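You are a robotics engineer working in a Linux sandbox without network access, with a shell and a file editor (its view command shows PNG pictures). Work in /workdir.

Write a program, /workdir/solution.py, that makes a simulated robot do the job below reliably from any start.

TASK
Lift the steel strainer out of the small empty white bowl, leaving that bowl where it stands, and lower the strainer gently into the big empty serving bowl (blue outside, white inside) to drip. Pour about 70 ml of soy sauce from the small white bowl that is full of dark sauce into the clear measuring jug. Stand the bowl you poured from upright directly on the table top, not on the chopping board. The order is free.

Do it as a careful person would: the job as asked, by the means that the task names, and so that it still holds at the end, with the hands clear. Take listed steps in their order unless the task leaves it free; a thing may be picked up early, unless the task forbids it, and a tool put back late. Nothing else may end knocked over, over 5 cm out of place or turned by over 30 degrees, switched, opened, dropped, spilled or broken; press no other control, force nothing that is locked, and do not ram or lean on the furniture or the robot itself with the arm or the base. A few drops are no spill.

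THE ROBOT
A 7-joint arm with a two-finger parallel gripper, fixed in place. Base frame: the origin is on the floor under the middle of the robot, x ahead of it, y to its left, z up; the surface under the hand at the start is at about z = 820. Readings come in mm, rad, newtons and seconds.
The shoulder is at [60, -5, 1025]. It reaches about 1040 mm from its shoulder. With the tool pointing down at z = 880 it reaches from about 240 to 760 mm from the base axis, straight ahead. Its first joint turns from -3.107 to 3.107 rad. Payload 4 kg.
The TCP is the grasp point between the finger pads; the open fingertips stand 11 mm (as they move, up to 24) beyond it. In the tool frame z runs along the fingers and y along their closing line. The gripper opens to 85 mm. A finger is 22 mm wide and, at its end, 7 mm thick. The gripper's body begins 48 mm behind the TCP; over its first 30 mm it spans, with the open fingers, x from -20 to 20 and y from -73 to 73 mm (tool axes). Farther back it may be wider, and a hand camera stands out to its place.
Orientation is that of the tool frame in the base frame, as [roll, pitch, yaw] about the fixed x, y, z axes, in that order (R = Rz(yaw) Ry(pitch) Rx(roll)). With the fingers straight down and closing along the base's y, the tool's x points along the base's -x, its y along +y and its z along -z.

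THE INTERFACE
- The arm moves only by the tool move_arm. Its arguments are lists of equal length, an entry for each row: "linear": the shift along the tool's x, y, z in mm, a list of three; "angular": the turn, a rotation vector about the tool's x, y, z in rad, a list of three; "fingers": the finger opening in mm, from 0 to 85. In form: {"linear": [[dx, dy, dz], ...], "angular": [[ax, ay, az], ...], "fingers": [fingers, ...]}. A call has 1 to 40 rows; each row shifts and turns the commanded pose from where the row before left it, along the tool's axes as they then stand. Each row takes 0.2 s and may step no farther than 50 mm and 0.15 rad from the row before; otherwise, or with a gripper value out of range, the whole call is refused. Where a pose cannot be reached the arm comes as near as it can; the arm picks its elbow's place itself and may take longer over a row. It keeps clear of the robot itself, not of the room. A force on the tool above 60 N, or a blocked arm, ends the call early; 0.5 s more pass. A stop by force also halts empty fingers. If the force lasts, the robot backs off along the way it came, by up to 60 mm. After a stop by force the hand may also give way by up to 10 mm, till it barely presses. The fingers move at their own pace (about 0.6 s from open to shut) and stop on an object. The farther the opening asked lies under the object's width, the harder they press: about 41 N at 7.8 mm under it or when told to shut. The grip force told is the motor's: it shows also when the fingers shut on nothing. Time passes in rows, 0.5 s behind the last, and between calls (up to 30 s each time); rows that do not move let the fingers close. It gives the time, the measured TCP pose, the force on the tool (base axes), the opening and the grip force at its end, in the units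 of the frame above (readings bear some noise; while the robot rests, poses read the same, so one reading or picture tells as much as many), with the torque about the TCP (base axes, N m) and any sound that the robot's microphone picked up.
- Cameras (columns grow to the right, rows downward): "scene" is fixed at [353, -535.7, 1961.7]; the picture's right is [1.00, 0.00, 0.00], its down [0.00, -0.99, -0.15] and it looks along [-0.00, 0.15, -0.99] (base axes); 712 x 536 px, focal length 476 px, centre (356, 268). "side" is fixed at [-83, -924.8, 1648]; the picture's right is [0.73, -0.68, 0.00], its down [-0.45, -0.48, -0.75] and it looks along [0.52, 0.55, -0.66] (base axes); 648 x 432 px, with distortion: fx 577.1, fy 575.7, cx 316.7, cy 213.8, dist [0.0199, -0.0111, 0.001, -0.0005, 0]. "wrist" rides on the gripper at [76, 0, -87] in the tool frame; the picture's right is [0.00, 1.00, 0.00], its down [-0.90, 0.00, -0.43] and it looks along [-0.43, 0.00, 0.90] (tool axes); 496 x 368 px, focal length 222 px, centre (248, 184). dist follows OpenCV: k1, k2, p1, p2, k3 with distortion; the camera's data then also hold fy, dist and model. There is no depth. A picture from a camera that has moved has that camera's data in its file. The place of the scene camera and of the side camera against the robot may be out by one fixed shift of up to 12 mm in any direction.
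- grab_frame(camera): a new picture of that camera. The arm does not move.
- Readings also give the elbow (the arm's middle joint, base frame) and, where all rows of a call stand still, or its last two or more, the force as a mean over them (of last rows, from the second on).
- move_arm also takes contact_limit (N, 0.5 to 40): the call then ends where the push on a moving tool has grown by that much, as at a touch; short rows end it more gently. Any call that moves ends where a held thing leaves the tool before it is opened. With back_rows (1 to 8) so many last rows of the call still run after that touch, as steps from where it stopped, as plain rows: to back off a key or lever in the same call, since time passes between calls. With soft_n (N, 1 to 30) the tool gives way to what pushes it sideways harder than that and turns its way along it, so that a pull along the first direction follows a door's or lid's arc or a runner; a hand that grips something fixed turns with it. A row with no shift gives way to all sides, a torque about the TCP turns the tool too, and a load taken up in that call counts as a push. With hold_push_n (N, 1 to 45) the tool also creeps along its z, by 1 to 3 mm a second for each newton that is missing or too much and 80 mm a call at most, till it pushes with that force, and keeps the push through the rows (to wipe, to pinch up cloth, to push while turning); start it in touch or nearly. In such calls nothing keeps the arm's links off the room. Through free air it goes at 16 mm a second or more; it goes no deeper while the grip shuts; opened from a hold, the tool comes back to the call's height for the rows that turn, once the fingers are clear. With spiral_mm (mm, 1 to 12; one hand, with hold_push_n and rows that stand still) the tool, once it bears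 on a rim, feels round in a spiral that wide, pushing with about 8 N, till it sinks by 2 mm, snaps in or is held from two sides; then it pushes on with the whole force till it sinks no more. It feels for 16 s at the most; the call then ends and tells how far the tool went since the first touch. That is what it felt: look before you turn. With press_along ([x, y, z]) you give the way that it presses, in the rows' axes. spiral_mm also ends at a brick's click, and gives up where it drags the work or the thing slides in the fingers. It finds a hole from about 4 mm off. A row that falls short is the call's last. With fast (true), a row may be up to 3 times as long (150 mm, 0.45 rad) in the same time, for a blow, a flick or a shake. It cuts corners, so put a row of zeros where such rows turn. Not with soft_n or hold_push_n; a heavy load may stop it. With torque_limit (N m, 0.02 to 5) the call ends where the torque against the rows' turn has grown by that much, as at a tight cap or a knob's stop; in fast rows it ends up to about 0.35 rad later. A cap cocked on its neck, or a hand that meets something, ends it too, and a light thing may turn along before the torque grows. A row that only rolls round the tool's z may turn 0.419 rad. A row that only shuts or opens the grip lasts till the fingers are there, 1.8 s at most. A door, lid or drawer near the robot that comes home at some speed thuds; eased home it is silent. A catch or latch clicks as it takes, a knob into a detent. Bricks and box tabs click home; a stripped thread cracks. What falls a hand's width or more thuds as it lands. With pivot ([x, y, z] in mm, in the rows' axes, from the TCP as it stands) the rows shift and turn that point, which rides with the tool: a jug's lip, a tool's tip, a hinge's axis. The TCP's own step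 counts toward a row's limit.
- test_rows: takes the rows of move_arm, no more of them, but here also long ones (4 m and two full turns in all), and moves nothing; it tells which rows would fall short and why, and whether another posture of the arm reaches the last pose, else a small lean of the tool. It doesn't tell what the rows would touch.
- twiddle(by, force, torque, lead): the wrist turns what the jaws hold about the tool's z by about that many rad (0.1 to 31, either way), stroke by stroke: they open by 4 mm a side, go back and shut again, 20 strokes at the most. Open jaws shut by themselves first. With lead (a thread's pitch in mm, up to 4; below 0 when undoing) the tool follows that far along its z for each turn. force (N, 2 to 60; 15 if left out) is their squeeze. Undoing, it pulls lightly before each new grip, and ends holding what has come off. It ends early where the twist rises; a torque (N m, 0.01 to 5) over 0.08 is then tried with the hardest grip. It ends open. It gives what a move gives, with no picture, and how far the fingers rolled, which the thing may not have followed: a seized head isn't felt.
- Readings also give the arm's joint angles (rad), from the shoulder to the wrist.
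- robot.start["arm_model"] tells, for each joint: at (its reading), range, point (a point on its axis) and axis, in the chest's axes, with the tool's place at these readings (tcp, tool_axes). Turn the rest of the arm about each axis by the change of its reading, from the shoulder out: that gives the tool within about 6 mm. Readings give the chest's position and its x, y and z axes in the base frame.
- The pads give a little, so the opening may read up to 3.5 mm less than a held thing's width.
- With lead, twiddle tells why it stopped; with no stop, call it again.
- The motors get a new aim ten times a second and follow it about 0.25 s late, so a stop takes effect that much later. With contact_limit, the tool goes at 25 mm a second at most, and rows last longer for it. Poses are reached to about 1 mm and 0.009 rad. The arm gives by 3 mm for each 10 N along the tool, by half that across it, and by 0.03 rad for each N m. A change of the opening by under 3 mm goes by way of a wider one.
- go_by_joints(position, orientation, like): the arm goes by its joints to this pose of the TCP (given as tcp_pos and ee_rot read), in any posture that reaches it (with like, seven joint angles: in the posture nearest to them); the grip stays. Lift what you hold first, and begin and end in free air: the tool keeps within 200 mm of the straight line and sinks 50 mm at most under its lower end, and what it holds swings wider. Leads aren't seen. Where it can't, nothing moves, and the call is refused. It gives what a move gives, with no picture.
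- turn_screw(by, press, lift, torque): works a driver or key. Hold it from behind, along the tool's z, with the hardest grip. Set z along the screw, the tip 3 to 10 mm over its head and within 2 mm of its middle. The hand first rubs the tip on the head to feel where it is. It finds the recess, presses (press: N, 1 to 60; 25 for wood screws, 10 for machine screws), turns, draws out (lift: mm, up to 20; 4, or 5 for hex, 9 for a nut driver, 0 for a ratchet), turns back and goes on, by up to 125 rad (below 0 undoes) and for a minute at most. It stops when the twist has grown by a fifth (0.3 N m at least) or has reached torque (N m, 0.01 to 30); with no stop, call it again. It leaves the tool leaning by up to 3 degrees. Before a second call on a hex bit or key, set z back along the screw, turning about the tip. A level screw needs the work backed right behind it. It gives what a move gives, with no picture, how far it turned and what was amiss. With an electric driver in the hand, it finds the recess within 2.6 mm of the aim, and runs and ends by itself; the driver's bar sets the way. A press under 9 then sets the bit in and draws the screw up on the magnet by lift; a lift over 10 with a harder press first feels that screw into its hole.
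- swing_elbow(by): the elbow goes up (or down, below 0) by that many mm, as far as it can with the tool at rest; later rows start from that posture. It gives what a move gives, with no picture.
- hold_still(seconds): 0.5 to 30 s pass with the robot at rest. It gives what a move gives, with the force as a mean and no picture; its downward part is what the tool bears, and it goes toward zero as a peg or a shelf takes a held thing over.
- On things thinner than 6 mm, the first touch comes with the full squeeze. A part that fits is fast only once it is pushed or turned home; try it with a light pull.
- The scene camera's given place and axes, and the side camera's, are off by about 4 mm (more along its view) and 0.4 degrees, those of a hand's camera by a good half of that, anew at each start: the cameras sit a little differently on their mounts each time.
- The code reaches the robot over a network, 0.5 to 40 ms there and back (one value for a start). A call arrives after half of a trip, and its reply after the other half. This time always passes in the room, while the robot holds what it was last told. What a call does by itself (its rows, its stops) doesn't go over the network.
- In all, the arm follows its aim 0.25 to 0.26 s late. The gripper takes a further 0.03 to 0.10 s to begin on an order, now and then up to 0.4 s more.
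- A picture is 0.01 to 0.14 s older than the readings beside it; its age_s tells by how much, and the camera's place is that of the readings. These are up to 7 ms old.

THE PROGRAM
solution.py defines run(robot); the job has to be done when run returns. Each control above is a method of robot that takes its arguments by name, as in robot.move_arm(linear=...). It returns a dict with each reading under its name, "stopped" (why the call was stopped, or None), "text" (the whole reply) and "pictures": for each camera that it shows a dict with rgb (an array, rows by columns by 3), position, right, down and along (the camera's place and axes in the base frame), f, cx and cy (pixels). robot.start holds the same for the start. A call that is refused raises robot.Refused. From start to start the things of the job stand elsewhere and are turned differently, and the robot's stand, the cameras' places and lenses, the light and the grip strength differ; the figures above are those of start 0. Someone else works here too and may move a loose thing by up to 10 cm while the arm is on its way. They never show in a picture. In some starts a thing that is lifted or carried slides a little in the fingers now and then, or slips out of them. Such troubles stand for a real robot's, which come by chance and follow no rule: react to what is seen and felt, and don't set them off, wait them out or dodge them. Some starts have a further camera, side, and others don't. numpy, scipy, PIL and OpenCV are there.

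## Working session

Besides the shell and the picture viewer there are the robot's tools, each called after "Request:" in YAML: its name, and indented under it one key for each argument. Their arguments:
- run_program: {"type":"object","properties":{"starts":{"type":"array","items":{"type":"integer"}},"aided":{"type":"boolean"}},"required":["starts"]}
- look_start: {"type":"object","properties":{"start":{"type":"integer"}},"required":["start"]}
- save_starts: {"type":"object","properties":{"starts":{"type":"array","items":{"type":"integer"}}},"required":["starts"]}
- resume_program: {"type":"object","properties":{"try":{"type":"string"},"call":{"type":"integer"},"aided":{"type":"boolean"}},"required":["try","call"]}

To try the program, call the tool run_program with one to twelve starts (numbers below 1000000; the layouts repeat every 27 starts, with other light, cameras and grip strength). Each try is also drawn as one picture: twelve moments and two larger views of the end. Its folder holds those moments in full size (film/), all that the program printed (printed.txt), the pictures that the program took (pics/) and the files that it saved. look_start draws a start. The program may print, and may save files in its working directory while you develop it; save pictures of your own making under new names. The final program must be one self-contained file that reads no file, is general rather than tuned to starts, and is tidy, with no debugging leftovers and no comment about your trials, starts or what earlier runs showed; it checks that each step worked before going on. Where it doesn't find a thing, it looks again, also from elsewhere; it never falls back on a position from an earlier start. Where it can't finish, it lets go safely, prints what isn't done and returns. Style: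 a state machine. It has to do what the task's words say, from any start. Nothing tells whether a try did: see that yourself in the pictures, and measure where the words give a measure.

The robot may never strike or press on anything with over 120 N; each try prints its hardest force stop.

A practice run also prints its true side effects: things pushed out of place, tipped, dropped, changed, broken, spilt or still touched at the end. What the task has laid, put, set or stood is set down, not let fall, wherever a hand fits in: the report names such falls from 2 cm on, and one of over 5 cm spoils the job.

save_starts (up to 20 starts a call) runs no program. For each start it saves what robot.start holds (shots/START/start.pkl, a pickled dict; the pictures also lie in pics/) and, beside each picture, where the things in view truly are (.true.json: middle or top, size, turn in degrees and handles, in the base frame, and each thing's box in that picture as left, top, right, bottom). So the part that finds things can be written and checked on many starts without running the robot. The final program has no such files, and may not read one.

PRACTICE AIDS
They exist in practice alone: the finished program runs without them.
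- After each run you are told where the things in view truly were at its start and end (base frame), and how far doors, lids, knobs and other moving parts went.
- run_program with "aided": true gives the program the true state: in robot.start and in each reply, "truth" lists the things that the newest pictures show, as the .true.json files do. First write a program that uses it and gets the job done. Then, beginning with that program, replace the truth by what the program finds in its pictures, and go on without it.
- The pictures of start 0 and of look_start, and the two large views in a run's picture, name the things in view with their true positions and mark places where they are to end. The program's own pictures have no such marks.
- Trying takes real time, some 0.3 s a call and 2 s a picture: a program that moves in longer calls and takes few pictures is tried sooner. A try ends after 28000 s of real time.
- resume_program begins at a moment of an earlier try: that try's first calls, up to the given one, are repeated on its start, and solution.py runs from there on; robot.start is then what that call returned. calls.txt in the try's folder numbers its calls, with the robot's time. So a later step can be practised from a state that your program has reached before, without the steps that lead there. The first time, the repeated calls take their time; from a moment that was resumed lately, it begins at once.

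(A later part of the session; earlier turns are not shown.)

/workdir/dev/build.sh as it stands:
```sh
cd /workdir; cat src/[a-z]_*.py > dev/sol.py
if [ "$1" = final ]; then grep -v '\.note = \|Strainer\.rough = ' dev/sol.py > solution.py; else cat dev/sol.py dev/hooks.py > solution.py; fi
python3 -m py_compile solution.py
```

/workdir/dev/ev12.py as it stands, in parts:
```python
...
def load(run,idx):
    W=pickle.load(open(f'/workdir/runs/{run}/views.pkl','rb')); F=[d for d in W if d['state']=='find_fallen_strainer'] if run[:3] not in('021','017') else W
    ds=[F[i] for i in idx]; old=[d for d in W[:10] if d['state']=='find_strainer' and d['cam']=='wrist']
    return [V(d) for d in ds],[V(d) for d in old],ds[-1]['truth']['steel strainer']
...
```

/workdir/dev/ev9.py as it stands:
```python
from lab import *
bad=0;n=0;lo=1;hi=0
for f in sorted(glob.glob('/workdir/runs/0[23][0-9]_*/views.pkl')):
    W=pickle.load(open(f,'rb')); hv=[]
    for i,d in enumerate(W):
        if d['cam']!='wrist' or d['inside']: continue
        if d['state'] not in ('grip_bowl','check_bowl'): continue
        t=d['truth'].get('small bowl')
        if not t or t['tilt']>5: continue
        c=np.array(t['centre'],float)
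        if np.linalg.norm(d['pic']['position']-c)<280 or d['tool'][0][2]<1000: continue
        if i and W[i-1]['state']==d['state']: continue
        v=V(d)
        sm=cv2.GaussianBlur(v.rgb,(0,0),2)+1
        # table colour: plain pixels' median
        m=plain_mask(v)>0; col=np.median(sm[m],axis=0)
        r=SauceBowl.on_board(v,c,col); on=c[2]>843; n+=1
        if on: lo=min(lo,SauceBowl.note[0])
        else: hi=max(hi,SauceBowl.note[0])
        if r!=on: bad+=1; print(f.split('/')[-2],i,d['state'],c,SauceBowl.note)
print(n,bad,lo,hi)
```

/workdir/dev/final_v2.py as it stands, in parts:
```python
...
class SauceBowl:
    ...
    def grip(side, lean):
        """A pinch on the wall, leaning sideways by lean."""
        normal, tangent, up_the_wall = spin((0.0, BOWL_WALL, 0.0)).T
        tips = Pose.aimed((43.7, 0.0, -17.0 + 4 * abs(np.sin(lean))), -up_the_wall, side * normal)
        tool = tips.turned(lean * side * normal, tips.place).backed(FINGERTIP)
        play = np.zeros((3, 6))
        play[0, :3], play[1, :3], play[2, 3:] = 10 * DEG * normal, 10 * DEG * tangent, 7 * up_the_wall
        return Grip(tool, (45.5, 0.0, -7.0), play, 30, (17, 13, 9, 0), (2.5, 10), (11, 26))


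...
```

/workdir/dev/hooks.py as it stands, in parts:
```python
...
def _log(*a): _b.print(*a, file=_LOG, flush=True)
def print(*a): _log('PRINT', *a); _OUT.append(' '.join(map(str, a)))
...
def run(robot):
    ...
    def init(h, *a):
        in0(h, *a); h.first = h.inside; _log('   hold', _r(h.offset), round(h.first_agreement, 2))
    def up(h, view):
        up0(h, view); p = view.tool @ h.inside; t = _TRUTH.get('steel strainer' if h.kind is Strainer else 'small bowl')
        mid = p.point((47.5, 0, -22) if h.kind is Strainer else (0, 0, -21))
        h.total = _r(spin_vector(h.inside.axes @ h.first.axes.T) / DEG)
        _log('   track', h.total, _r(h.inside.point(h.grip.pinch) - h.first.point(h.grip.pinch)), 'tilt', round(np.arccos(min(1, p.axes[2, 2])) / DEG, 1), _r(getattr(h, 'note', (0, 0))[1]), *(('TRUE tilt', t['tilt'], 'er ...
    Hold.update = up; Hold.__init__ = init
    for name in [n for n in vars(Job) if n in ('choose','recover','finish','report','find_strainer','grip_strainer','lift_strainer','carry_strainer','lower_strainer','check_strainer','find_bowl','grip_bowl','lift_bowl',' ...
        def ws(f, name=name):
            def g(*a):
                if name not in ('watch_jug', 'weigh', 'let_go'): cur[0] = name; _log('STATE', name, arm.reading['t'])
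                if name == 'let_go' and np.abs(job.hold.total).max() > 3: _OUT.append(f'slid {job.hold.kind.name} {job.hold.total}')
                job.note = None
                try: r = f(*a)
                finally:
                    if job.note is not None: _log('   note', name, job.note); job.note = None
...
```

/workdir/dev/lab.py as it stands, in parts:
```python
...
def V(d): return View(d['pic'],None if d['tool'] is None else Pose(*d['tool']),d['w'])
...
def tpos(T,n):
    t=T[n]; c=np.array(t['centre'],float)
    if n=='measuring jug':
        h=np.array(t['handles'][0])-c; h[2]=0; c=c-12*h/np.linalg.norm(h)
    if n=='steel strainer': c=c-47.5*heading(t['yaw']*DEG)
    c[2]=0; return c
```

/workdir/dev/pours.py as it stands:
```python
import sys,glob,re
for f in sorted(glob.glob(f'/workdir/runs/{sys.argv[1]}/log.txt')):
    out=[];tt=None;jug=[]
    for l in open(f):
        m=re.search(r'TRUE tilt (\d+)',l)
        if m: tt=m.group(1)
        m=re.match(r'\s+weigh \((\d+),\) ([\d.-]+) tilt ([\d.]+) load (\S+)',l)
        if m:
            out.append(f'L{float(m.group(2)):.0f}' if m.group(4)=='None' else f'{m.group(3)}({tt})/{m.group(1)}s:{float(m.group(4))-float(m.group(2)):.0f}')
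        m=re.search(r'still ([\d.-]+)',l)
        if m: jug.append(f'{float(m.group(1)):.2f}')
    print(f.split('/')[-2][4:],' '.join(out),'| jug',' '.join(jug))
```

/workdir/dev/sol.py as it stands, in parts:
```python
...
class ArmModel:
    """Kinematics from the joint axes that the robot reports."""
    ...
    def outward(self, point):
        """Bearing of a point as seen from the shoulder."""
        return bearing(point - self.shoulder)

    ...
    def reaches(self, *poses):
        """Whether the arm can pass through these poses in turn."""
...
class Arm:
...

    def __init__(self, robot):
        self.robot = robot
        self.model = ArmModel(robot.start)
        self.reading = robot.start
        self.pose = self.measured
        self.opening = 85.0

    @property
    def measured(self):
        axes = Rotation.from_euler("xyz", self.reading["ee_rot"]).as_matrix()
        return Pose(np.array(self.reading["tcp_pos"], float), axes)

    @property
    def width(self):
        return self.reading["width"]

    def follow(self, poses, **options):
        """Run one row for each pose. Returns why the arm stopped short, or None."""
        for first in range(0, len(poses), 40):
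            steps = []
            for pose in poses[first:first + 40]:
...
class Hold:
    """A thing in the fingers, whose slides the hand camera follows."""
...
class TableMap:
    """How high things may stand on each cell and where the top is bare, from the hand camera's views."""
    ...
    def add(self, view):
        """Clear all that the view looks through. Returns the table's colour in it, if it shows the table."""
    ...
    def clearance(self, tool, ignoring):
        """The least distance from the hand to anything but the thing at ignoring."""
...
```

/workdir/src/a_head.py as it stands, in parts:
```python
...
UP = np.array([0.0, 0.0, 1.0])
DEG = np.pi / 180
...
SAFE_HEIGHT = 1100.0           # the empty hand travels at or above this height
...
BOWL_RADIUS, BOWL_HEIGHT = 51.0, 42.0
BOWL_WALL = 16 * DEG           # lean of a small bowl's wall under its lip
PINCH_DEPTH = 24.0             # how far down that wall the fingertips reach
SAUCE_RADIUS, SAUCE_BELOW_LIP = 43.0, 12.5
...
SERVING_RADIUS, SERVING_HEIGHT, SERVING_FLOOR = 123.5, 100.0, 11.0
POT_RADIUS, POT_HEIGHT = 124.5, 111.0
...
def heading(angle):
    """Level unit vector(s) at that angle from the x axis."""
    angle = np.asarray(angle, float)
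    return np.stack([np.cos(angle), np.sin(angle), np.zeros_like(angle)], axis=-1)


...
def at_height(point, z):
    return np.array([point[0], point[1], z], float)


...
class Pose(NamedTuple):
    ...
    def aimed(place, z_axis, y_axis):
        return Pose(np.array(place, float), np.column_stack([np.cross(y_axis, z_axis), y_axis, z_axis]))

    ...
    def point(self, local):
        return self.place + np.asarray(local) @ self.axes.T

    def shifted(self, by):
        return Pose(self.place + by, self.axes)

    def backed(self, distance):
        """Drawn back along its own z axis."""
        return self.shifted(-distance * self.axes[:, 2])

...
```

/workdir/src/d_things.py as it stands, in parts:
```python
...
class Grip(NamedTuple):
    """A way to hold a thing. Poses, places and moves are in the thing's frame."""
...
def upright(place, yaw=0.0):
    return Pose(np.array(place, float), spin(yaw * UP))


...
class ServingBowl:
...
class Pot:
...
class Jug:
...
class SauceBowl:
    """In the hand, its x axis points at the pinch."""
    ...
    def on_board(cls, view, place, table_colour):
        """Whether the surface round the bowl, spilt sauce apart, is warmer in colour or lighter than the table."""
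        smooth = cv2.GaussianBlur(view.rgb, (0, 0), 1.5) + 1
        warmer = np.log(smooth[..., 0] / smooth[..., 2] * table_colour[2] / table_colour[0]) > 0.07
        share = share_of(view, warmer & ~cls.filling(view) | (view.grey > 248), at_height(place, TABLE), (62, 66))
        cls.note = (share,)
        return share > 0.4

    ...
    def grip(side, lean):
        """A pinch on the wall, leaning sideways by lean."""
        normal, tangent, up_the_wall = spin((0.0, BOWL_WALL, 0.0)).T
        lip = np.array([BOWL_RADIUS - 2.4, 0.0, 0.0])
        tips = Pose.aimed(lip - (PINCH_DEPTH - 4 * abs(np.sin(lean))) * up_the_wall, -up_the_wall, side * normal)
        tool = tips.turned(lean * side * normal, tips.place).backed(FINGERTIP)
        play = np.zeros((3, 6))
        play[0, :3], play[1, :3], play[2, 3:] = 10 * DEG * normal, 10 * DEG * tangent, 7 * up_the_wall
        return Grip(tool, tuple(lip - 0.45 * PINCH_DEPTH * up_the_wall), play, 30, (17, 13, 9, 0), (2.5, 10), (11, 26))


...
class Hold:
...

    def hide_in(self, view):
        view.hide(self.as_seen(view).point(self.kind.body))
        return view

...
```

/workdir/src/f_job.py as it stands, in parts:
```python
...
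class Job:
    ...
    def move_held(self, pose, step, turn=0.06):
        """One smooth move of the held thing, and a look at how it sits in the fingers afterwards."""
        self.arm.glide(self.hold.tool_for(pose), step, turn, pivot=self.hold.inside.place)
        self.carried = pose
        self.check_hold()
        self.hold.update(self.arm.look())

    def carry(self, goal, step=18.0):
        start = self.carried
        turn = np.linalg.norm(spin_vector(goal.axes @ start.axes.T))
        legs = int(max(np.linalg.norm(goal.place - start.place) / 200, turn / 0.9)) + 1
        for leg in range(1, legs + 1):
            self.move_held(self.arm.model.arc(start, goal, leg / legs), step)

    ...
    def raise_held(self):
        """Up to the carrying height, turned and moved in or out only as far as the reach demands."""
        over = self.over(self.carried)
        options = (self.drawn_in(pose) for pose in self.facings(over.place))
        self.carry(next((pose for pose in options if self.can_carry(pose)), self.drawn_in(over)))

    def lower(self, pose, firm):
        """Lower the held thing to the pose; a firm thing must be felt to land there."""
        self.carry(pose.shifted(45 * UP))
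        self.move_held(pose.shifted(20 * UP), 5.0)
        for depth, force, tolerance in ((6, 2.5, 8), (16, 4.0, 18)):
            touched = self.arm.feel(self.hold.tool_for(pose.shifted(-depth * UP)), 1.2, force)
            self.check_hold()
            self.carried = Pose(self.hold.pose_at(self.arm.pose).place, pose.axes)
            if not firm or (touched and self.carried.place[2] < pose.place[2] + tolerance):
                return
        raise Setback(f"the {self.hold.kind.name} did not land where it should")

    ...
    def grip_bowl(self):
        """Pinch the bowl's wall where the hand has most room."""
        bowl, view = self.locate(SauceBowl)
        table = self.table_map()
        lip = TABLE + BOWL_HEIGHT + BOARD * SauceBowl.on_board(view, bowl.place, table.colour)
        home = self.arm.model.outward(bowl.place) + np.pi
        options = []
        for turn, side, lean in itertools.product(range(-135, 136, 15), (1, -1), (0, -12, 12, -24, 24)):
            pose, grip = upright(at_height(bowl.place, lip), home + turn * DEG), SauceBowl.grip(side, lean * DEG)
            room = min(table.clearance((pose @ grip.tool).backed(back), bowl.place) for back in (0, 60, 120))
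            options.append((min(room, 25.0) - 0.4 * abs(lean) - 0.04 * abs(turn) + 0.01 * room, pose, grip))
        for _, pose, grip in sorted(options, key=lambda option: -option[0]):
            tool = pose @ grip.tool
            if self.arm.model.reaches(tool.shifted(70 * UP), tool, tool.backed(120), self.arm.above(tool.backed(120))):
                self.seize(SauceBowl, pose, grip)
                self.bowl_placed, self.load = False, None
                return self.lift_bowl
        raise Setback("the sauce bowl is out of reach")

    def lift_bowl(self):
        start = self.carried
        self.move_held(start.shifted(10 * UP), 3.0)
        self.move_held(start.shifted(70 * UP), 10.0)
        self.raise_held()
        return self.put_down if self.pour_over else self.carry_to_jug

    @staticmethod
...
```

Request:
run_program:
  starts: [148,201,155,156,147,203,149,150,152,205]
  aided: true

```text
start 148: the program ran to its end; ended at 27 s after 12 calls; force stops 0; side effects: none; picture: runs/036_start148/film.png
truly, at the start (base frame, mm): steel strainer middle [631.0, -411.0, 851.0], turned 142.0 degrees; serving bowl middle [608.0, -85.0, 870.0], turned -135.0 degrees; small bowl middle [540.0, -569.0, 845.0], turned 46.0 degrees; measuring jug middle [188.0, -446.0, 892.0], turned -78.0 degrees; work table top [622.0, -410.0, 820.0], turned -135.0 degrees
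truly, at the end (base frame, mm): steel strainer middle [631.0, -411.0, 851.0], turned 142.0 degrees; serving bowl middle [608.0, -85.0, 870.0], turned -135.0 degrees; small bowl middle [540.0, -569.0, 845.0], turned 46.0 degrees; measuring jug middle [188.0, -446.0, 892.0], turned -78.0 degrees; work table top [622.0, -410.0, 820.0], turned -135.0 degrees; teaspoon middle [364.0, -640.0, 827.0], turned -35.0 degrees; lid middle [467.0, -820.0, 998.0], turned -147.0 degrees; side plate middle [251.0, -732.0, 830.0], turned -135.0 degrees; sauce bottle middle [467.0, -820.0, 911.0], turned -147.0 degrees; chopping board middle [610.0, -490.0, 822.0], turned 47.0 degrees; funnel middle [354.0, -891.0, 882.0], turned -95.0 degrees; small bowl middle [665.0, -446.0, 845.0], turned 47.0 degrees

start 201: the program ran to its end; ended at 397 s after 252 calls; force stops 0; side effects: none; picture: runs/036_start201/film.png
truly, at the start (base frame, mm): steel strainer middle [489.0, -411.0, 851.0], turned 142.0 degrees; serving bowl middle [394.0, -134.0, 870.0], turned -43.0 degrees; small bowl middle [302.0, -423.0, 841.0], turned -35.0 degrees; measuring jug middle [48.0, -484.0, 892.0], turned 121.0 degrees; work table top [481.0, -410.0, 820.0], turned -135.0 degrees
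truly, at the end (base frame, mm): steel strainer middle [489.0, -411.0, 851.0], turned 142.0 degrees; serving bowl middle [394.0, -134.0, 870.0], turned -43.0 degrees; small bowl middle [310.0, -425.0, 841.0], turned -28.0 degrees; measuring jug middle [48.0, -484.0, 892.0], turned 121.0 degrees; work table top [481.0, -410.0, 820.0], turned -135.0 degrees; chopping board middle [469.0, -490.0, 822.0], turned 47.0 degrees; small bowl middle [524.0, -446.0, 845.0], turned 47.0 degrees; teaspoon middle [223.0, -640.0, 827.0], turned -35.0 degrees; aluminium pot middle [641.0, -361.0, 876.0], turned 47.0 degrees; side plate middle [110.0, -732.0, 830.0], turned -135.0 degrees; sauce bottle middle [325.0, -820.0, 911.0], turned -147.0 degrees

start 155: the program ran to its end; ended at 349 s after 221 calls; force stops 0; side effects: spilled 36 ml or g; something was spilt; picture: runs/036_start155/film.png
truly, at the start (base frame, mm): steel strainer middle [525.0, -376.0, 851.0], turned 142.0 degrees; serving bowl middle [432.0, -36.0, 870.0], turned -146.0 degrees; small bowl middle [461.0, -547.0, 845.0], turned 155.0 degrees; measuring jug middle [172.0, -331.0, 892.0], turned -142.0 degrees; work table top [516.0, -375.0, 820.0], turned -135.0 degrees
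truly, at the end (base frame, mm): steel strainer middle [525.0, -376.0, 851.0], turned 142.0 degrees; serving bowl middle [432.0, -36.0, 870.0], turned -146.0 degrees; small bowl middle [463.0, -537.0, 845.0], turned 161.0 degrees; measuring jug middle [172.0, -331.0, 892.0], turned -142.0 degrees; work table top [516.0, -375.0, 820.0], turned -135.0 degrees; chopping board middle [504.0, -455.0, 822.0], turned 47.0 degrees; lid middle [361.0, -785.0, 998.0], turned -147.0 degrees; small bowl middle [559.0, -411.0, 845.0], turned 47.0 degrees; teaspoon middle [258.0, -605.0, 827.0], turned -35.0 degrees; sauce bottle middle [361.0, -785.0, 911.0], turned -147.0 degrees; lid middle [619.0, -760.0, 887.0], turned -125.0 degrees; aluminium pot middle [676.0, -326.0, 876.0], turned 47.0 degrees; lid middle [541.0, -824.0, 887.0], turned -141.0 degrees; salt jar middle [619.0, -760.0, 855.0], turned -125.0 degrees; green bowl middle [707.0, -643.0, 841.0], turned -135.0 degrees; sugar jar middle [541.0, -824.0, 855.0], turned -141.0 degrees

start 156: the program ran to its end; ended at 185 s after 111 calls; force stops 0; side effects: spilled 54 ml or g; something was spilt; picture: runs/036_start156/film.png
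truly, at the start (base frame, mm): steel strainer middle [560.0, -411.0, 851.0], turned 142.0 degrees; serving bowl middle [499.0, -63.0, 870.0], turned 144.0 degrees; small bowl middle [487.0, -566.0, 845.0], turned 13.0 degrees; measuring jug middle [325.0, -309.0, 892.0], turned -92.0 degrees; work table top [552.0, -410.0, 820.0], turned -135.0 degrees
truly, at the end (base frame, mm): steel strainer middle [560.0, -411.0, 851.0], turned 142.0 degrees; serving bowl middle [499.0, -63.0, 870.0], turned 144.0 degrees; small bowl middle [462.0, -530.0, 845.0], turned 14.0 degrees; measuring jug middle [325.0, -309.0, 892.0], turned -92.0 degrees; work table top [552.0, -410.0, 820.0], turned -135.0 degrees; chopping board middle [539.0, -490.0, 822.0], turned 47.0 degrees; small bowl middle [594.0, -446.0, 845.0], turned 47.0 degrees; lid middle [396.0, -820.0, 998.0], turned -147.0 degrees; teaspoon middle [294.0, -640.0, 827.0], turned -35.0 degrees; sauce bottle middle [396.0, -820.0, 911.0], turned -147.0 degrees; aluminium pot middle [711.0, -361.0, 876.0], turned 47.0 degrees; lid middle [654.0, -795.0, 887.0], turned -125.0 degrees; lid middle [576.0, -859.0, 887.0], turned -141.0 degrees; green bowl middle [743.0, -679.0, 841.0], turned -135.0 degrees; salt jar middle [654.0, -795.0, 855.0], turned -125.0 degrees; sugar jar middle [576.0, -859.0, 855.0], turned -141.0 degrees

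start 147: the program ran to its end; ended at 752 s after 479 calls; force stops 0; side effects: spilled 57 ml or g; something was spilt; picture: runs/036_start147/film.png
truly, at the start (base frame, mm): steel strainer middle [489.0, -411.0, 851.0], turned 142.0 degrees; serving bowl middle [394.0, -134.0, 870.0], turned -43.0 degrees; small bowl middle [302.0, -423.0, 841.0], turned -35.0 degrees; measuring jug middle [48.0, -484.0, 892.0], turned 121.0 degrees; work table top [481.0, -410.0, 820.0], turned -135.0 degrees
truly, at the end (base frame, mm): steel strainer middle [489.0, -411.0, 851.0], turned 142.0 degrees; serving bowl middle [394.0, -134.0, 870.0], turned -43.0 degrees; small bowl middle [279.0, -365.0, 841.0], turned -17.0 degrees; measuring jug middle [48.0, -484.0, 892.0], turned 121.0 degrees; work table top [481.0, -410.0, 820.0], turned -135.0 degrees; chopping board middle [469.0, -490.0, 822.0], turned 47.0 degrees; small bowl middle [524.0, -446.0, 845.0], turned 47.0 degrees; teaspoon middle [223.0, -640.0, 827.0], turned -35.0 degrees

start 203: the program ran to its end; ended at 26 s after 12 calls; force stops 0; side effects: none; picture: runs/036_start203/film.png
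truly, at the start (base frame, mm): steel strainer middle [560.0, -411.0, 851.0], turned 142.0 degrees; serving bowl middle [542.0, 21.0, 870.0], turned 141.0 degrees; small bowl middle [492.0, -575.0, 845.0], turned -87.0 degrees; measuring jug middle [323.0, -443.0, 892.0], turned 26.0 degrees; work table top [552.0, -410.0, 820.0], turned -135.0 degrees
truly, at the end (base frame, mm): steel strainer middle [560.0, -411.0, 851.0], turned 142.0 degrees; serving bowl middle [542.0, 21.0, 870.0], turned 141.0 degrees; small bowl middle [492.0, -575.0, 845.0], turned -87.0 degrees; measuring jug middle [323.0, -443.0, 892.0], turned 26.0 degrees; work table top [552.0, -410.0, 820.0], turned -135.0 degrees; teaspoon middle [294.0, -640.0, 827.0], turned -35.0 degrees; lid middle [396.0, -820.0, 998.0], turned -147.0 degrees; sauce bottle middle [396.0, -820.0, 911.0], turned -147.0 degrees; side plate middle [180.0, -732.0, 830.0], turned -135.0 degrees; chopping board middle [539.0, -490.0, 822.0], turned 47.0 degrees; funnel middle [283.0, -891.0, 882.0], turned -95.0 degrees; small bowl middle [594.0, -446.0, 845.0], turned 47.0 degrees; lid middle [576.0, -859.0, 887.0], turned -141.0 degrees

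start 149: the program ran to its end; ended at 27 s after 12 calls; force stops 0; side effects: none; picture: runs/036_start149/film.png
truly, at the start (base frame, mm): steel strainer middle [560.0, -411.0, 851.0], turned 142.0 degrees; serving bowl middle [542.0, 21.0, 870.0], turned 141.0 degrees; small bowl middle [492.0, -575.0, 845.0], turned -87.0 degrees; measuring jug middle [323.0, -443.0, 892.0], turned 26.0 degrees; work table top [552.0, -410.0, 820.0], turned -135.0 degrees
truly, at the end (base frame, mm): steel strainer middle [560.0, -411.0, 851.0], turned 142.0 degrees; serving bowl middle [542.0, 21.0, 870.0], turned 141.0 degrees; small bowl middle [492.0, -575.0, 845.0], turned -87.0 degrees; measuring jug middle [323.0, -443.0, 892.0], turned 26.0 degrees; work table top [552.0, -410.0, 820.0], turned -135.0 degrees; teaspoon middle [294.0, -640.0, 827.0], turned -35.0 degrees; lid middle [396.0, -820.0, 998.0], turned -147.0 degrees; sauce bottle middle [396.0, -820.0, 911.0], turned -147.0 degrees; side plate middle [180.0, -732.0, 830.0], turned -135.0 degrees; chopping board middle [539.0, -490.0, 822.0], turned 47.0 degrees; small bowl middle [594.0, -446.0, 845.0], turned 47.0 degrees; funnel middle [283.0, -891.0, 882.0], turned -95.0 degrees; lid middle [576.0, -859.0, 887.0], turned -141.0 degrees

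start 150: the program ran to its end; ended at 813 s after 492 calls; force stops 0; side effects: none; picture: runs/036_start150/film.png
truly, at the start (base frame, mm): steel strainer middle [595.0, -376.0, 851.0], turned 142.0 degrees; serving bowl middle [530.0, -9.0, 870.0], turned 36.0 degrees; small bowl middle [543.0, -537.0, 845.0], turned 164.0 degrees; measuring jug middle [206.0, -388.0, 892.0], turned 126.0 degrees; work table top [587.0, -375.0, 820.0], turned -135.0 degrees
truly, at the end (base frame, mm): steel strainer middle [595.0, -376.0, 851.0], turned 142.0 degrees; serving bowl middle [530.0, -9.0, 870.0], turned 36.0 degrees; small bowl middle [519.0, -568.0, 845.0], turned 103.0 degrees; measuring jug middle [206.0, -388.0, 892.0], turned 126.0 degrees; work table top [587.0, -375.0, 820.0], turned -135.0 degrees; chopping board middle [575.0, -455.0, 822.0], turned 46.0 degrees; teaspoon middle [329.0, -605.0, 827.0], turned -35.0 degrees; small bowl middle [630.0, -411.0, 845.0], turned 46.0 degrees; sauce bottle middle [431.0, -785.0, 911.0], turned -147.0 degrees; lid middle [431.0, -785.0, 998.0], turned -147.0 degrees; side plate middle [216.0, -697.0, 830.0], turned -135.0 degrees; lid middle [689.0, -760.0, 887.0], turned -125.0 degrees; salt jar middle [689.0, -760.0, 855.0], turned -125.0 degrees; lid middle [612.0, -824.0, 887.0], turned -141.0 degrees; sugar jar middle [612.0, -824.0, 855.0], turned -141.0 degrees; green bowl middle [778.0, -643.0, 841.0], turned -135.0 degrees

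start 152: the program ran to its end; ended at 154 s after 92 calls; force stops 0; side effects: none; picture: runs/036_start152/film.png
truly, at the start (base frame, mm): steel strainer middle [687.0, 55.0, 851.0], turned -173.0 degrees; serving bowl middle [440.0, 270.0, 870.0], turned -90.0 degrees; small bowl middle [737.0, -101.0, 845.0], turned 100.0 degrees; measuring jug middle [411.0, 11.0, 892.0], turned 89.0 degrees; work table top [680.0, 50.0, 820.0], turned -90.0 degrees
truly, at the end (base frame, mm): steel strainer middle [687.0, 55.0, 851.0], turned -173.0 degrees; serving bowl middle [440.0, 270.0, 870.0], turned -90.0 degrees; small bowl middle [726.0, -94.0, 845.0], turned 118.0 degrees; measuring jug middle [411.0, 11.0, 892.0], turned 89.0 degrees; work table top [680.0, 50.0, 820.0], turned -90.0 degrees; chopping board middle [728.0, -15.0, 822.0], turned 91.0 degrees; teaspoon middle [660.0, -295.0, 827.0], turned 10.0 degrees; small bowl middle [736.0, 54.0, 845.0], turned 91.0 degrees; sauce bottle middle [860.0, -350.0, 911.0], turned -102.0 degrees; lid middle [860.0, -350.0, 998.0], turned -102.0 degrees; side plate middle [645.0, -440.0, 830.0], turned -90.0 degrees; aluminium pot middle [758.0, 197.0, 876.0], turned 91.0 degrees; lid middle [1025.0, -150.0, 887.0], turned -80.0 degrees; salt jar middle [1025.0, -150.0, 855.0], turned -80.0 degrees; green bowl middle [1005.0, -5.0, 841.0], turned -90.0 degrees; lid middle [1015.0, -250.0, 887.0], turned -96.0 degrees

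start 205: the program ran to its end; ended at 28 s after 12 calls; force stops 0; side effects: none; picture: runs/036_start205/film.png
truly, at the start (base frame, mm): steel strainer middle [737.0, 105.0, 851.0], turned -173.0 degrees; serving bowl middle [437.0, 288.0, 870.0], turned 76.0 degrees; small bowl middle [894.0, -187.0, 841.0], turned -162.0 degrees; measuring jug middle [428.0, -291.0, 892.0], turned -77.0 degrees; work table top [730.0, 100.0, 820.0], turned -90.0 degrees
truly, at the end (base frame, mm): steel strainer middle [737.0, 105.0, 851.0], turned -173.0 degrees; serving bowl middle [437.0, 288.0, 870.0], turned 76.0 degrees; small bowl middle [894.0, -187.0, 841.0], turned -162.0 degrees; measuring jug middle [428.0, -291.0, 892.0], turned -77.0 degrees; work table top [730.0, 100.0, 820.0], turned -90.0 degrees; lid middle [910.0, -300.0, 998.0], turned -102.0 degrees; sauce bottle middle [910.0, -300.0, 911.0], turned -102.0 degrees; teaspoon middle [710.0, -245.0, 827.0], turned 10.0 degrees; side plate middle [695.0, -390.0, 830.0], turned -90.0 degrees; funnel middle [880.0, -430.0, 882.0], turned -50.0 degrees; lid middle [1060.0, -400.0, 998.0], turned -82.0 degrees; vinegar bottle middle [1060.0, -400.0, 911.0], turned -82.0 degrees; lid middle [1065.0, -200.0, 887.0], turned -96.0 degrees; sugar jar middle [1065.0, -200.0, 855.0], turned -96.0 degrees; chopping board middle [778.0, 35.0, 822.0], turned 92.0 degrees; lid middle [1075.0, -100.0, 887.0], turned -80.0 degrees
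```

```bash
cd /workdir && for d in runs/036_*; do echo "${d#runs/}: $(cat $d/res.txt)"; done
```

```text
036_start147: 24/17:3,5 0/17:OUT@71 24/22:-4,5 0/22:-3,5 0/17:-1,1 24/22:-5,5 24/17:2,1 0/22:-3,5 24/22:-3,5 0/17:-3,2 24/17:-2,2 0/22:-5,5 0/17:1,1 0/22:-4,5 24/22:OUT@67 24/17:-1,2 24/17:-1,2 0/17:0,1 0/22:OUT@65 24/22:-4,5 24/22:OUT@68 24/17:-2,2 0/17:-1,1 0/22:OUT@62
036_start148: 
036_start149: 
036_start150: -24/22:-4,4 0/22:-4,5 -24/17:0,2 0/17:-1,1 0/22:-4,5 0/17:0,1 -24/17:-1,1 -24/22:-4,4 -24/22:-5,5 0/22:-3,5 24/17:-1,1 0/17:5,1 0/22:-4,5 0/17:-1,1 24/17:0,4 24/22:-4,5 0/22:-4,5 24/17:0,1 24/22:-5,5 0/17:-1,2 0/22:-5,5 0/17:-1,1 24/17:0,1 24/22:-4,5
036_start152: 24/17:0,1 24/22:-4,4 24/22:-6,5 24/17:0,1
036_start155: 0/17:1,1 0/22:OUT@72 0/22:OUT@60 0/17:0,1 0/17:0,1 0/22:-4,4 0/17:-2,1 0/22:OUT@58 0/17:-1,1 0/22:13,3 0/22:OUT@70
036_start156: 0/17:-1,1 0/22:-4,5 0/17:-1,2 0/22:-4,5 0/17:OUT@69
036_start201: 0/22:-4,5 0/17:0,1 0/17:-1,1 0/22:-4,5 0/22:-4,5 0/17:0,1 0/17:-1,1 0/22:-3,5 0/22:-4,5 0/17:-2,1 0/22:-5,5 0/17:-1,1
036_start203: 
036_start205: 
```

```bash
cd /workdir && python3 - <<'E'
p='src/d_things.py'; s=open(p).read()
s=s.replace('''        lip = np.array([BOWL_RADIUS - 2.4, 0.0, 0.0])
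        tips = Pose.aimed(lip - (PINCH_DEPTH - 4 * abs(np.sin(lean))) * up_the_wall, -up_the_wall, side * normal)''','''        tips = Pose.aimed((43.7, 0.0, -PINCH_DEPTH + 4 * abs(np.sin(lean))), -up_the_wall, side * normal)''')
s=s.replace('''return Grip(tool, tuple(lip - 0.45 * PINCH_DEPTH * up_the_wall), play''','''return Grip(tool, (45.5, 0.0, -7.0), play''')
s=s.replace("return share > 0.4","return share > 0.5")
s=s.replace('''    def hide_in(self, view):''','''    @property
    def slide(self):
        """How far the pinched spot has moved in the fingers."""
        return np.linalg.norm((self.grip.tool @ self.inside).point(self.grip.pinch) - self.grip.pinch)

    def hide_in(self, view):''')
open(p,'w').write(s)
p='src/a_head.py'; s=open(p).read()
s=s.replace("PINCH_DEPTH = 24.0             # how far down that wall the fingertips reach","PINCH_DEPTH = 17.0             # how far under that lip the fingertips reach")
open(p,'w').write(s)
p='src/f_job.py'; s=open(p).read()
s=s.replace('''        """Pinch the bowl's wall where the hand has most room."""''','''        """Pinch the bowl's wall where the hand has room, leans little and has its camera high over the rim."""''')
s=s.replace('''            options.append((min(room, 25.0) - 0.4 * abs(lean) - 0.04 * abs(turn) + 0.01 * room, pose, grip))''','''            cost = 0.4 * abs(lean) + 0.04 * abs(turn) + 40 * max(0.0, -grip.tool.axes[2, 0])
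            options.append((min(room, 25.0) + 0.01 * room - cost, pose, grip))''')
s=s.replace('''        self.move_held(start.shifted(10 * UP), 3.0)
        self.move_held(start.shifted(70 * UP), 10.0)
        self.raise_held()
        return self.put_down if self.pour_over else self.carry_to_jug
''','''        for height, step in ((10, 3.0), (70, 10.0)):
            self.move_held(start.shifted(height * UP), step)
            if self.hold.slide > PINCH_DEPTH / 2 and self.attempts[SauceBowl] < self.ATTEMPTS - 2:
                return self.set_bowl_back
        self.raise_held()
        return self.put_down if self.pour_over else self.carry_to_jug

    def set_bowl_back(self):
        """The bowl has slid so far in the fingers that it needs a fresh grip."""
        self.move_held(self.picked_from.shifted(8 * UP), 8.0)
        self.land(self.picked_from, firm=False)
        return self.release
''')
s=s.replace('''    def lower(self, pose, firm):
        """Lower the held thing to the pose; a firm thing must be felt to land there."""
        self.carry(pose.shifted(45 * UP))
        self.move_held(pose.shifted(20 * UP), 5.0)
        for depth''','''    def lower(self, pose, firm):
        self.carry(pose.shifted(45 * UP))
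        self.move_held(pose.shifted(20 * UP), 5.0)
        self.land(pose, firm)

    def land(self, pose, firm):
        """Feel the way down to the pose; a firm thing must be felt to land there."""
        for depth''')
open(p,'w').write(s)
E
sed -i "s/'put_back','release'/'put_back','set_bowl_back','release'/" dev/hooks.py
sh dev/build.sh; cd dev; sed -i 's#runs/0\[23\]\[0-9\]_#runs/0[123][0-9]_#' ev9.py; python3 ev9.py
cat > ev15.py <<'E'
from lab import *
import itertools
model=ArmModel(pickle.load(open(sorted(glob.glob('/workdir/shots/*/start.pkl'))[0],'rb')))
seen=set()
for f in sorted(glob.glob('/workdir/runs/0[1-3][0-9]_*/views.pkl'),reverse=True):
    s=int(f.split('/')[-2].split('start')[1])
    if s%27 in seen: continue
    W=pickle.load(open(f,'rb'))
    g=[i for i,d in enumerate(W) if d['state']=='grip_bowl']
    if not g or 'empty bowl' not in W[g[0]]['truth']: continue
    seen.add(s%27); T=W[g[0]]['truth']
    views=[V(d) for d in W[:g[0]+1] if d['cam']=='wrist' and not d['inside']]
    c=np.array(T['small bowl']['centre'],float)
    st=[(at_height(tpos(T,'measuring jug'),Jug.top),102.),(at_height(T['serving bowl']['centre'],ServingBowl.top),SERVING_RADIUS+5),(at_height(c,SauceBowl.top),55.),(at_height(T['empty bowl']['centre'],873),55.)]
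    if 'aluminium pot' in T: st.append((at_height(T['aluminium pot']['centre'],Pot.top),POT_RADIUS+5))
    table=TableMap(views,st); home=model.outward(c)+np.pi; opts=[]
    for turn,side,lean in itertools.product(range(-135,136,15),(1,-1),(0,-12,12,-24,24)):
        pose,grip=upright(c+21*UP,home+turn*DEG),SauceBowl.grip(side,lean*DEG)
        room=min(table.clearance((pose@grip.tool).backed(b),c) for b in (0,60,120))
        opts.append((min(room,25)+.01*room-.4*abs(lean)-.04*abs(turn),max(0,-grip.tool.axes[2,0]),turn,round(np.arcsin(grip.tool.axes[2,0])/DEG),round(room),pose@grip.tool))
    def above(p):
        r=p.shifted(max(0,SAFE_HEIGHT-p.place[2])*UP)
        return next((q for q in (r.shifted(-i*heading(model.outward(p.place))) for i in sorted(range(-100,240,20),key=abs)) if model.reaches(q)),r)
    res=[]
    for k in (0,40):
        for o in sorted(opts,key=lambda o:-(o[0]-k*o[1])):
            t=o[5]
            if model.reaches(t.shifted(70*UP),t,t.backed(120),above(t.backed(120))): res.append(o[2:5]); break
    print(s,s%27,*res, '' if len(res)==2 and res[0]==res[1] else '<<<')
E
python3 ev15.py
```

```text
035_start141 34 grip_bowl [ 643. -554.  843.] (np.float32(0.5531413),)
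115 1 0.62312824 0.5531413
218 2 (75, 23, 12) (75, 23, 12) 
212 23 (30, 12, 13) (30, 12, 13) 
201 12 (90, 0, 11) (90, 0, 11) 
156 21 (0, 0, 23) (0, 0, 23) 
155 20 (15, 0, 20) (15, 0, 20) 
148 13 (-15, 0, 21) (-15, 0, 21) 
141 6 (-15, -23, 18) (15, 12, 8) <<<
157 22 (15, 23, 15) (15, 23, 15) 
154 19 (15, 0, 20) (15, 0, 20) 
153 18 (30, -12, -9) (30, 12, -10) <<<
152 17 (30, 0, 19) (30, 0, 19) 
151 16 (45, 23, -5) (45, 23, -5) 
150 15 (15, 0, 35) (15, 0, 35) 
149 14 (-60, 0, 7) (-60, 0, 7) 
146 11 (-60, 0, 12) (-60, 0, 12) 
145 10 (-60, 0, 10) (-60, 0, 10) 
144 9 (15, 0, 31) (15, 0, 31) 
143 8 (0, 0, 17) (0, 0, 17) 
142 7 (0, 0, 8) (0, 0, 8) 
140 5 (0, 0, 26) (0, 0, 26) 
139 4 (135, 0, 28) (135, 0, 28) 
138 3 (15, 0, -1) (15, 0, -1) 
134 26 (0, -12, -10) (0, 12, -10) <<<
133 25 (15, 0, 0) (15, 0, 0) 
136 1 (0, 0, 31) (0, 0, 31) 
135 0 (45, 23, 9) (45, 23, 9) 
132 24 (135, 0, 22) (135, 0, 22) 
```

```bash
cd /workdir && cat > dev/exp_back.py <<'E'

_calls = [0]
_slide = Hold.slide.fget
def _forced(h):
    _calls[0] += 1; _log('   slide', round(float(_slide(h)), 1))
    return 99.0 if _calls[0] in (1, 3) else _slide(h)
Hold.slide = property(_forced)
E
cat dev/sol.py dev/hooks.py dev/exp_back.py > solution.py && python3 -m py_compile solution.py
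```

```text
(no output)
```

Request:
run_program:
  starts: [6,153,134,141,26,18]
  aided: true

```text
start 6: the program ran to its end; ended at 740 s after 236 calls; force stops 0; side effects: none; picture: runs/037_start6/film.png
truly, at the start (base frame, mm): steel strainer middle [595.0, -376.0, 851.0], turned 142.0 degrees; serving bowl middle [469.0, -74.0, 870.0], turned -37.0 degrees; small bowl middle [671.0, -566.0, 841.0], turned -111.0 degrees; measuring jug middle [221.0, -370.0, 892.0], turned -155.0 degrees; work table top [587.0, -375.0, 820.0], turned -135.0 degrees
truly, at the end (base frame, mm): steel strainer middle [452.0, -72.0, 861.0], turned 171.0 degrees; serving bowl middle [469.0, -74.0, 870.0], turned -37.0 degrees; small bowl middle [433.0, -311.0, 841.0], turned 30.0 degrees; measuring jug middle [221.0, -370.0, 892.0], turned -155.0 degrees; work table top [587.0, -375.0, 820.0], turned -135.0 degrees; right table drawer middle [216.0, -450.0, 721.0], slid to 0.0 (shut 0.0, open 320.0); teaspoon middle [329.0, -605.0, 827.0], turned -35.0 degrees
truly, parts that move: right table drawer slides from 0 (shut) to 320 (open) mm: 0 at the start, 0 to 0 on the way, 0 at the end; left table drawer slides from 0 (shut) to 320 (open) mm: 0 at the start, 0 to 0 on the way, 0 at the end
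Done; about 66 ml poured. tilt 32.2

start 153: the program ran to its end; ended at 737 s after 234 calls; force stops 0; side effects: none; picture: runs/037_start153/film.png
truly, at the start (base frame, mm): steel strainer middle [595.0, -376.0, 851.0], turned 142.0 degrees; serving bowl middle [423.0, -107.0, 870.0], turned -39.0 degrees; small bowl middle [554.0, -684.0, 841.0], turned -112.0 degrees; measuring jug middle [182.0, -323.0, 892.0], turned -62.0 degrees; work table top [587.0, -375.0, 820.0], turned -135.0 degrees
truly, at the end (base frame, mm): steel strainer middle [409.0, -98.0, 861.0], turned 148.0 degrees; serving bowl middle [423.0, -107.0, 870.0], turned -39.0 degrees; small bowl middle [315.0, -451.0, 841.0], turned -11.0 degrees; measuring jug middle [182.0, -323.0, 892.0], turned -62.0 degrees; work table top [587.0, -375.0, 820.0], turned -135.0 degrees; right table drawer middle [216.0, -450.0, 721.0], slid to 0.0 (shut 0.0, open 320.0)
truly, parts that move: left table drawer slides from 0 (shut) to 320 (open) mm: 0 at the start, 0 to 0 on the way, 0 at the end; right table drawer slides from 0 (shut) to 320 (open) mm: 0 at the start, 0 to 0 on the way, 0 at the end
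Done; about 79 ml poured. tilt 32.7

start 134: the program ran to its end; ended at 611 s after 224 calls; force stops 0; side effects: none; picture: runs/037_start134/film.png
truly, at the start (base frame, mm): steel strainer middle [595.0, -376.0, 851.0], turned 142.0 degrees; serving bowl middle [461.0, -76.0, 870.0], turned 42.0 degrees; small bowl middle [631.0, -598.0, 841.0], turned 132.0 degrees; measuring jug middle [284.0, -418.0, 892.0], turned -136.0 degrees; work table top [587.0, -375.0, 820.0], turned -135.0 degrees
truly, at the end (base frame, mm): steel strainer middle [445.0, -73.0, 863.0], turned 171.0 degrees; serving bowl middle [461.0, -76.0, 870.0], turned 42.0 degrees; small bowl middle [512.0, -277.0, 841.0], turned -170.0 degrees; measuring jug middle [284.0, -418.0, 892.0], turned -136.0 degrees; work table top [587.0, -375.0, 820.0], turned -135.0 degrees; teaspoon middle [329.0, -605.0, 827.0], turned -35.0 degrees; chopping board middle [575.0, -455.0, 822.0], turned 47.0 degrees
Done; about 67 ml poured. tilt 30.3

start 141: the program ran to its end; ended at 734 s after 234 calls; force stops 0; side effects: none; picture: runs/037_start141/film.png
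truly, at the start (base frame, mm): steel strainer middle [595.0, -376.0, 851.0], turned 142.0 degrees; serving bowl middle [469.0, -74.0, 870.0], turned -37.0 degrees; small bowl middle [671.0, -566.0, 841.0], turned -111.0 degrees; measuring jug middle [221.0, -370.0, 892.0], turned -155.0 degrees; work table top [587.0, -375.0, 820.0], turned -135.0 degrees
truly, at the end (base frame, mm): steel strainer middle [452.0, -71.0, 861.0], turned 170.0 degrees; serving bowl middle [469.0, -74.0, 870.0], turned -37.0 degrees; small bowl middle [441.0, -309.0, 841.0], turned 108.0 degrees; measuring jug middle [221.0, -370.0, 892.0], turned -155.0 degrees; work table top [587.0, -375.0, 820.0], turned -135.0 degrees; teaspoon middle [329.0, -605.0, 827.0], turned -35.0 degrees
slid strainer [-0.68, -3.5, -0.16] | Done; about 71 ml poured. tilt 30.5

start 26: the program ran to its end; ended at 745 s after 238 calls; force stops 0; side effects: none; picture: runs/037_start26/film.png
truly, at the start (base frame, mm): steel strainer middle [595.0, -376.0, 851.0], turned 142.0 degrees; serving bowl middle [461.0, -76.0, 870.0], turned 42.0 degrees; small bowl middle [631.0, -598.0, 841.0], turned 132.0 degrees; measuring jug middle [284.0, -418.0, 892.0], turned -136.0 degrees; work table top [587.0, -375.0, 820.0], turned -135.0 degrees; small bowl middle [630.0, -411.0, 845.0], turned 47.0 degrees; chopping board middle [575.0, -455.0, 822.0], turned 47.0 degrees
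truly, at the end (base frame, mm): steel strainer middle [444.0, -75.0, 861.0], turned 170.0 degrees; serving bowl middle [461.0, -76.0, 870.0], turned 42.0 degrees; small bowl middle [486.0, -278.0, 841.0], turned -96.0 degrees; measuring jug middle [284.0, -418.0, 892.0], turned -136.0 degrees; work table top [587.0, -375.0, 820.0], turned -135.0 degrees; teaspoon middle [329.0, -605.0, 827.0], turned -35.0 degrees; chopping board middle [575.0, -455.0, 822.0], turned 46.0 degrees
Done; about 71 ml poured. tilt 32.2

start 18: the program ran to its end; ended at 666 s after 230 calls; force stops 0; side effects: none; picture: runs/037_start18/film.png
truly, at the start (base frame, mm): steel strainer middle [595.0, -376.0, 851.0], turned 142.0 degrees; serving bowl middle [423.0, -107.0, 870.0], turned -39.0 degrees; small bowl middle [554.0, -684.0, 841.0], turned -112.0 degrees; measuring jug middle [182.0, -323.0, 892.0], turned -62.0 degrees; work table top [587.0, -375.0, 820.0], turned -135.0 degrees
truly, at the end (base frame, mm): steel strainer middle [408.0, -98.0, 861.0], turned 150.0 degrees; serving bowl middle [423.0, -107.0, 870.0], turned -39.0 degrees; small bowl middle [312.0, -457.0, 841.0], turned 2.0 degrees; measuring jug middle [182.0, -323.0, 892.0], turned -62.0 degrees; work table top [587.0, -375.0, 820.0], turned -135.0 degrees
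slid sauce bowl [3.01, 1.24, 1.37] | Done; about 74 ml poured. tilt 30.1
```

```bash
cd /workdir && for s in 6 153 134 141 26 18; do echo "== $s: $(grep -E 'STATE (set_bowl_back|lift_bowl)|slide|hold \[' runs/037_start$s/log.txt | sed -e 's/STATE //' | tr -s ' ' | tr '\n' ' ' | cut -c1-400)"; done; awk '/STATE set_bowl_back/{p=1} /STATE choose/{p=0} p' runs/037_start141/log.txt | sed -e 's/\[[^]]*\]$//' | cut -c1-130 | head -24; python3 dev/pours.py '037_*'
```

```text
== 6:  hold [0.08, 0.25, 5.89] 0.85  hold [-4.37, 0.98, 1.97] 0.99 lift_bowl 142.1  slide 0.0 set_bowl_back 143.9  hold [-3.24, 0.93, 1.08] 1.0 lift_bowl 216.8  slide 0.0  slide 0.0 set_bowl_back 221.5  hold [-1.08, 2.54, -1.24] 1.0 lift_bowl 297.7  slide 0.0  slide 0.0 
== 153:  hold [-1.48, -0.55, -1.4] 0.72  hold [-1.55, -0.46, -4.14] 0.99 lift_bowl 144.7  slide 0.0 set_bowl_back 146.6  hold [-1.67, -0.54, -2.88] 0.99 lift_bowl 220.7  slide 0.0  slide 0.0 set_bowl_back 225.2  hold [-3.07, -0.54, -5.4] 1.0 lift_bowl 300.3  slide 0.0  slide 0.0 
== 134:  hold [-0.15, 0.03, 6.6] 0.8  hold [-4.31, -0.51, 0.5] 0.99 lift_bowl 145.8  slide 0.0 set_bowl_back 147.7  hold [-2.11, 3.04, -1.31] 1.0 lift_bowl 221.8  slide 0.0  slide 0.0 set_bowl_back 226.3  hold [-1.32, 3.24, -0.95] 1.0 lift_bowl 302.4  slide 0.0  slide 0.0 
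== 141:  hold [-0.71, -1.22, -2.81] 0.79  hold [1.51, -1.8, -4.86] 1.0 lift_bowl 147.8  slide 1.2 set_bowl_back 149.6  hold [0.76, -1.09, -6.38] 0.99 lift_bowl 218.0  slide 0.0  slide 0.0 set_bowl_back 222.4  hold [-0.26, -2.31, -6.08] 0.99 lift_bowl 296.7  slide 0.0  slide 0.0 
== 26:  hold [0.35, 0.28, 1.33] 0.83  hold [0.53, 1.24, -5.54] 1.0 lift_bowl 144.6  slide 0.0 set_bowl_back 146.6  hold [0.39, 1.49, -4.74] 0.99 lift_bowl 219.1  slide 0.0  slide 0.0 set_bowl_back 223.5  hold [0.64, 1.61, -6.04] 0.98 lift_bowl 297.8  slide 0.0  slide 0.0 
== 18:  hold [-0.72, -0.81, -0.01] 0.83  hold [-0.18, 1.31, -5.24] 1.0 lift_bowl 145.4  slide 0.0 set_bowl_back 147.2  hold [-0.44, 1.72, -9.63] 0.98 lift_bowl 218.3  slide 0.0  slide 0.0 set_bowl_back 222.7  hold [-1.62, 1.32, -6.04] 0.99 lift_bowl 296.5  slide 0.0  slide 0.0 
STATE set_bowl_back 149.6
  move 150.7 [627.9, -540.0, 877.1] F [-0.4, -0.6, -1.6] w 5.1   
  pic 30 wrist
   track [0.05, 2.19, 0.01] [-0.26, 0.0, 1.22] tilt 0.3 0.99 TRUE tilt 1 err 
  move 153.5 [628.1, -540.7, 868.8] F [-0.1, -0.8, -1.3] w 5.1 stopped in row 11: the force on the tool changed by as much as was 
STATE release 153.5
  move 154.5 [628.2, -540.7, 868.9] F [0.21, -0.11, -0.23] w 10.8   
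  move 155.4 [628.2, -540.7, 869.0] F [0.3, -0.07, -0.17] w 25.8   
  move 158.1 [621.0, -528.2, 911.1] F [0.7, -0.3, 0.4] w 25.8   
  move 160.9 [575.5, -488.3, 1099.3] F [-0.2, -0.3, -0.5] w 25.8   
STATE set_bowl_back 222.4
  move 225.6 [627.2, -585.9, 874.4] F [-0.5, -1.6, -1.9] w 5.6   
  pic 40 wrist
   track [0.0, 0.0, 0.0] [0.0, 0.0, 0.0] tilt 0.3 1.0 TRUE tilt 1 err 
  move 228.2 [626.3, -585.2, 867.2] F [-0.4, 0.0, -1.7] w 5.6 stopped in row 10: the force on the tool changed by as much as was a
STATE release 228.2
  move 229.4 [626.3, -585.1, 867.3] F [0.15, 0.08, -0.13] w 10.6   
  move 230.3 [626.4, -585.1, 867.3] F [0.34, 0.25, 0.07] w 26.1   
  move 233.0 [607.3, -576.1, 906.8] F [0.3, 0.7, 0.1] w 26.1   
  move 235.7 [592.0, -561.6, 1100.6] F [0.9, 0.2, 0.1] w 26.1   
start134 L192 23.3(23)/60s:34 30.3(30)/60s:67 | jug 0.90 0.90
start141 L195 23.3(21)/60s:25 26.9(27)/60s:54 29.3(29)/60s:61 30.5(30)/60s:71 | jug 0.89 0.94 0.95 0.94
start153 L194 23.3(22)/60s:24 27.2(26)/60s:46 31.5(30)/60s:63 32.7(32)/60s:79 | jug 0.88 0.68 0.66 0.67
start18 L195 23.3(24)/60s:40 28.9(29)/60s:64 30.1(31)/60s:74 | jug 0.72 0.69 0.67
start26 L196 23.3(22)/60s:25 27.0(25)/60s:51 30.2(28)/60s:57 32.2(30)/60s:71 | jug 0.88 0.89 0.92 0.91
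start6 L195 23.3(21)/60s:27 26.5(26)/60s:46 31.0(30)/60s:63 32.2(31)/60s:66 | jug 0.88 0.77 0.79 0.76
```

```bash
cd /workdir && for r in '018_*' '023_*' '029_*' '034_*' '035_*' '037_*'; do python3 dev/pours.py "$r"; done | sed -e 's/|.*//' > /tmp/p.txt; python3 - <<'E'
import re,numpy as np
steps=[];fin=[]
for l in open('/tmp/p.txt'):
    m=re.match(r'start(\d+) L(\d+)',l)
    if not m or int(m[2])<185: continue
    seq=[(float(a),float(b)) for a,b in re.findall(r'([\d.]+)\(\d+\)/\d+s:(-?\d+)',l)]
    if not seq: continue
    fin.append(seq[-1][1])
    for (t0,v0),(t1,v1) in zip(seq,seq[1:]):
        if v0>=54: steps.append((v0,round(t1-t0,1),v1))
print(sorted(fin)); print(sorted(steps))
E
```

```text
[65.0, 65.0, 65.0, 65.0, 65.0, 65.0, 65.0, 66.0, 66.0, 66.0, 67.0, 67.0, 68.0, 68.0, 68.0, 68.0, 69.0, 69.0, 70.0, 70.0, 70.0, 70.0, 71.0, 71.0, 71.0, 71.0, 71.0, 71.0, 72.0, 72.0, 73.0, 73.0, 73.0, 74.0, 74.0, 74.0, 74.0, 74.0, 75.0, 75.0, 76.0, 77.0, 77.0, 78.0, 78.0, 79.0, 79.0, 79.0, 80.0]
[(54.0, 2.4, 61.0), (56.0, 2.5, 57.0), (56.0, 2.5, 79.0), (57.0, 2.0, 71.0), (57.0, 2.3, 60.0), (57.0, 2.3, 66.0), (57.0, 2.3, 71.0), (58.0, 2.1, 75.0), (59.0, 1.4, 65.0), (59.0, 2.0, 74.0), (59.0, 2.6, 77.0), (60.0, 1.2, 67.0), (60.0, 1.7, 60.0), (60.0, 1.7, 66.0), (60.0, 1.8, 60.0), (60.0, 1.9, 66.0), (60.0, 2.2, 74.0), (60.0, 2.4, 65.0), (60.0, 2.5, 73.0), (61.0, 1.2, 71.0), (61.0, 1.2, 79.0), (62.0, 1.2, 66.0), (62.0, 1.8, 71.0), (62.0, 2.0, 77.0), (63.0, 1.2, 61.0), (63.0, 1.2, 66.0), (63.0, 1.2, 79.0), (64.0, 1.2, 74.0), (65.0, 0.8, 58.0), (65.0, 0.8, 74.0), (65.0, 0.8, 78.0), (65.0, 1.2, 73.0), (66.0, 0.7, 65.0), (66.0, 0.7, 76.0), (66.0, 0.7, 78.0), (66.0, 0.8, 69.0)]
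```

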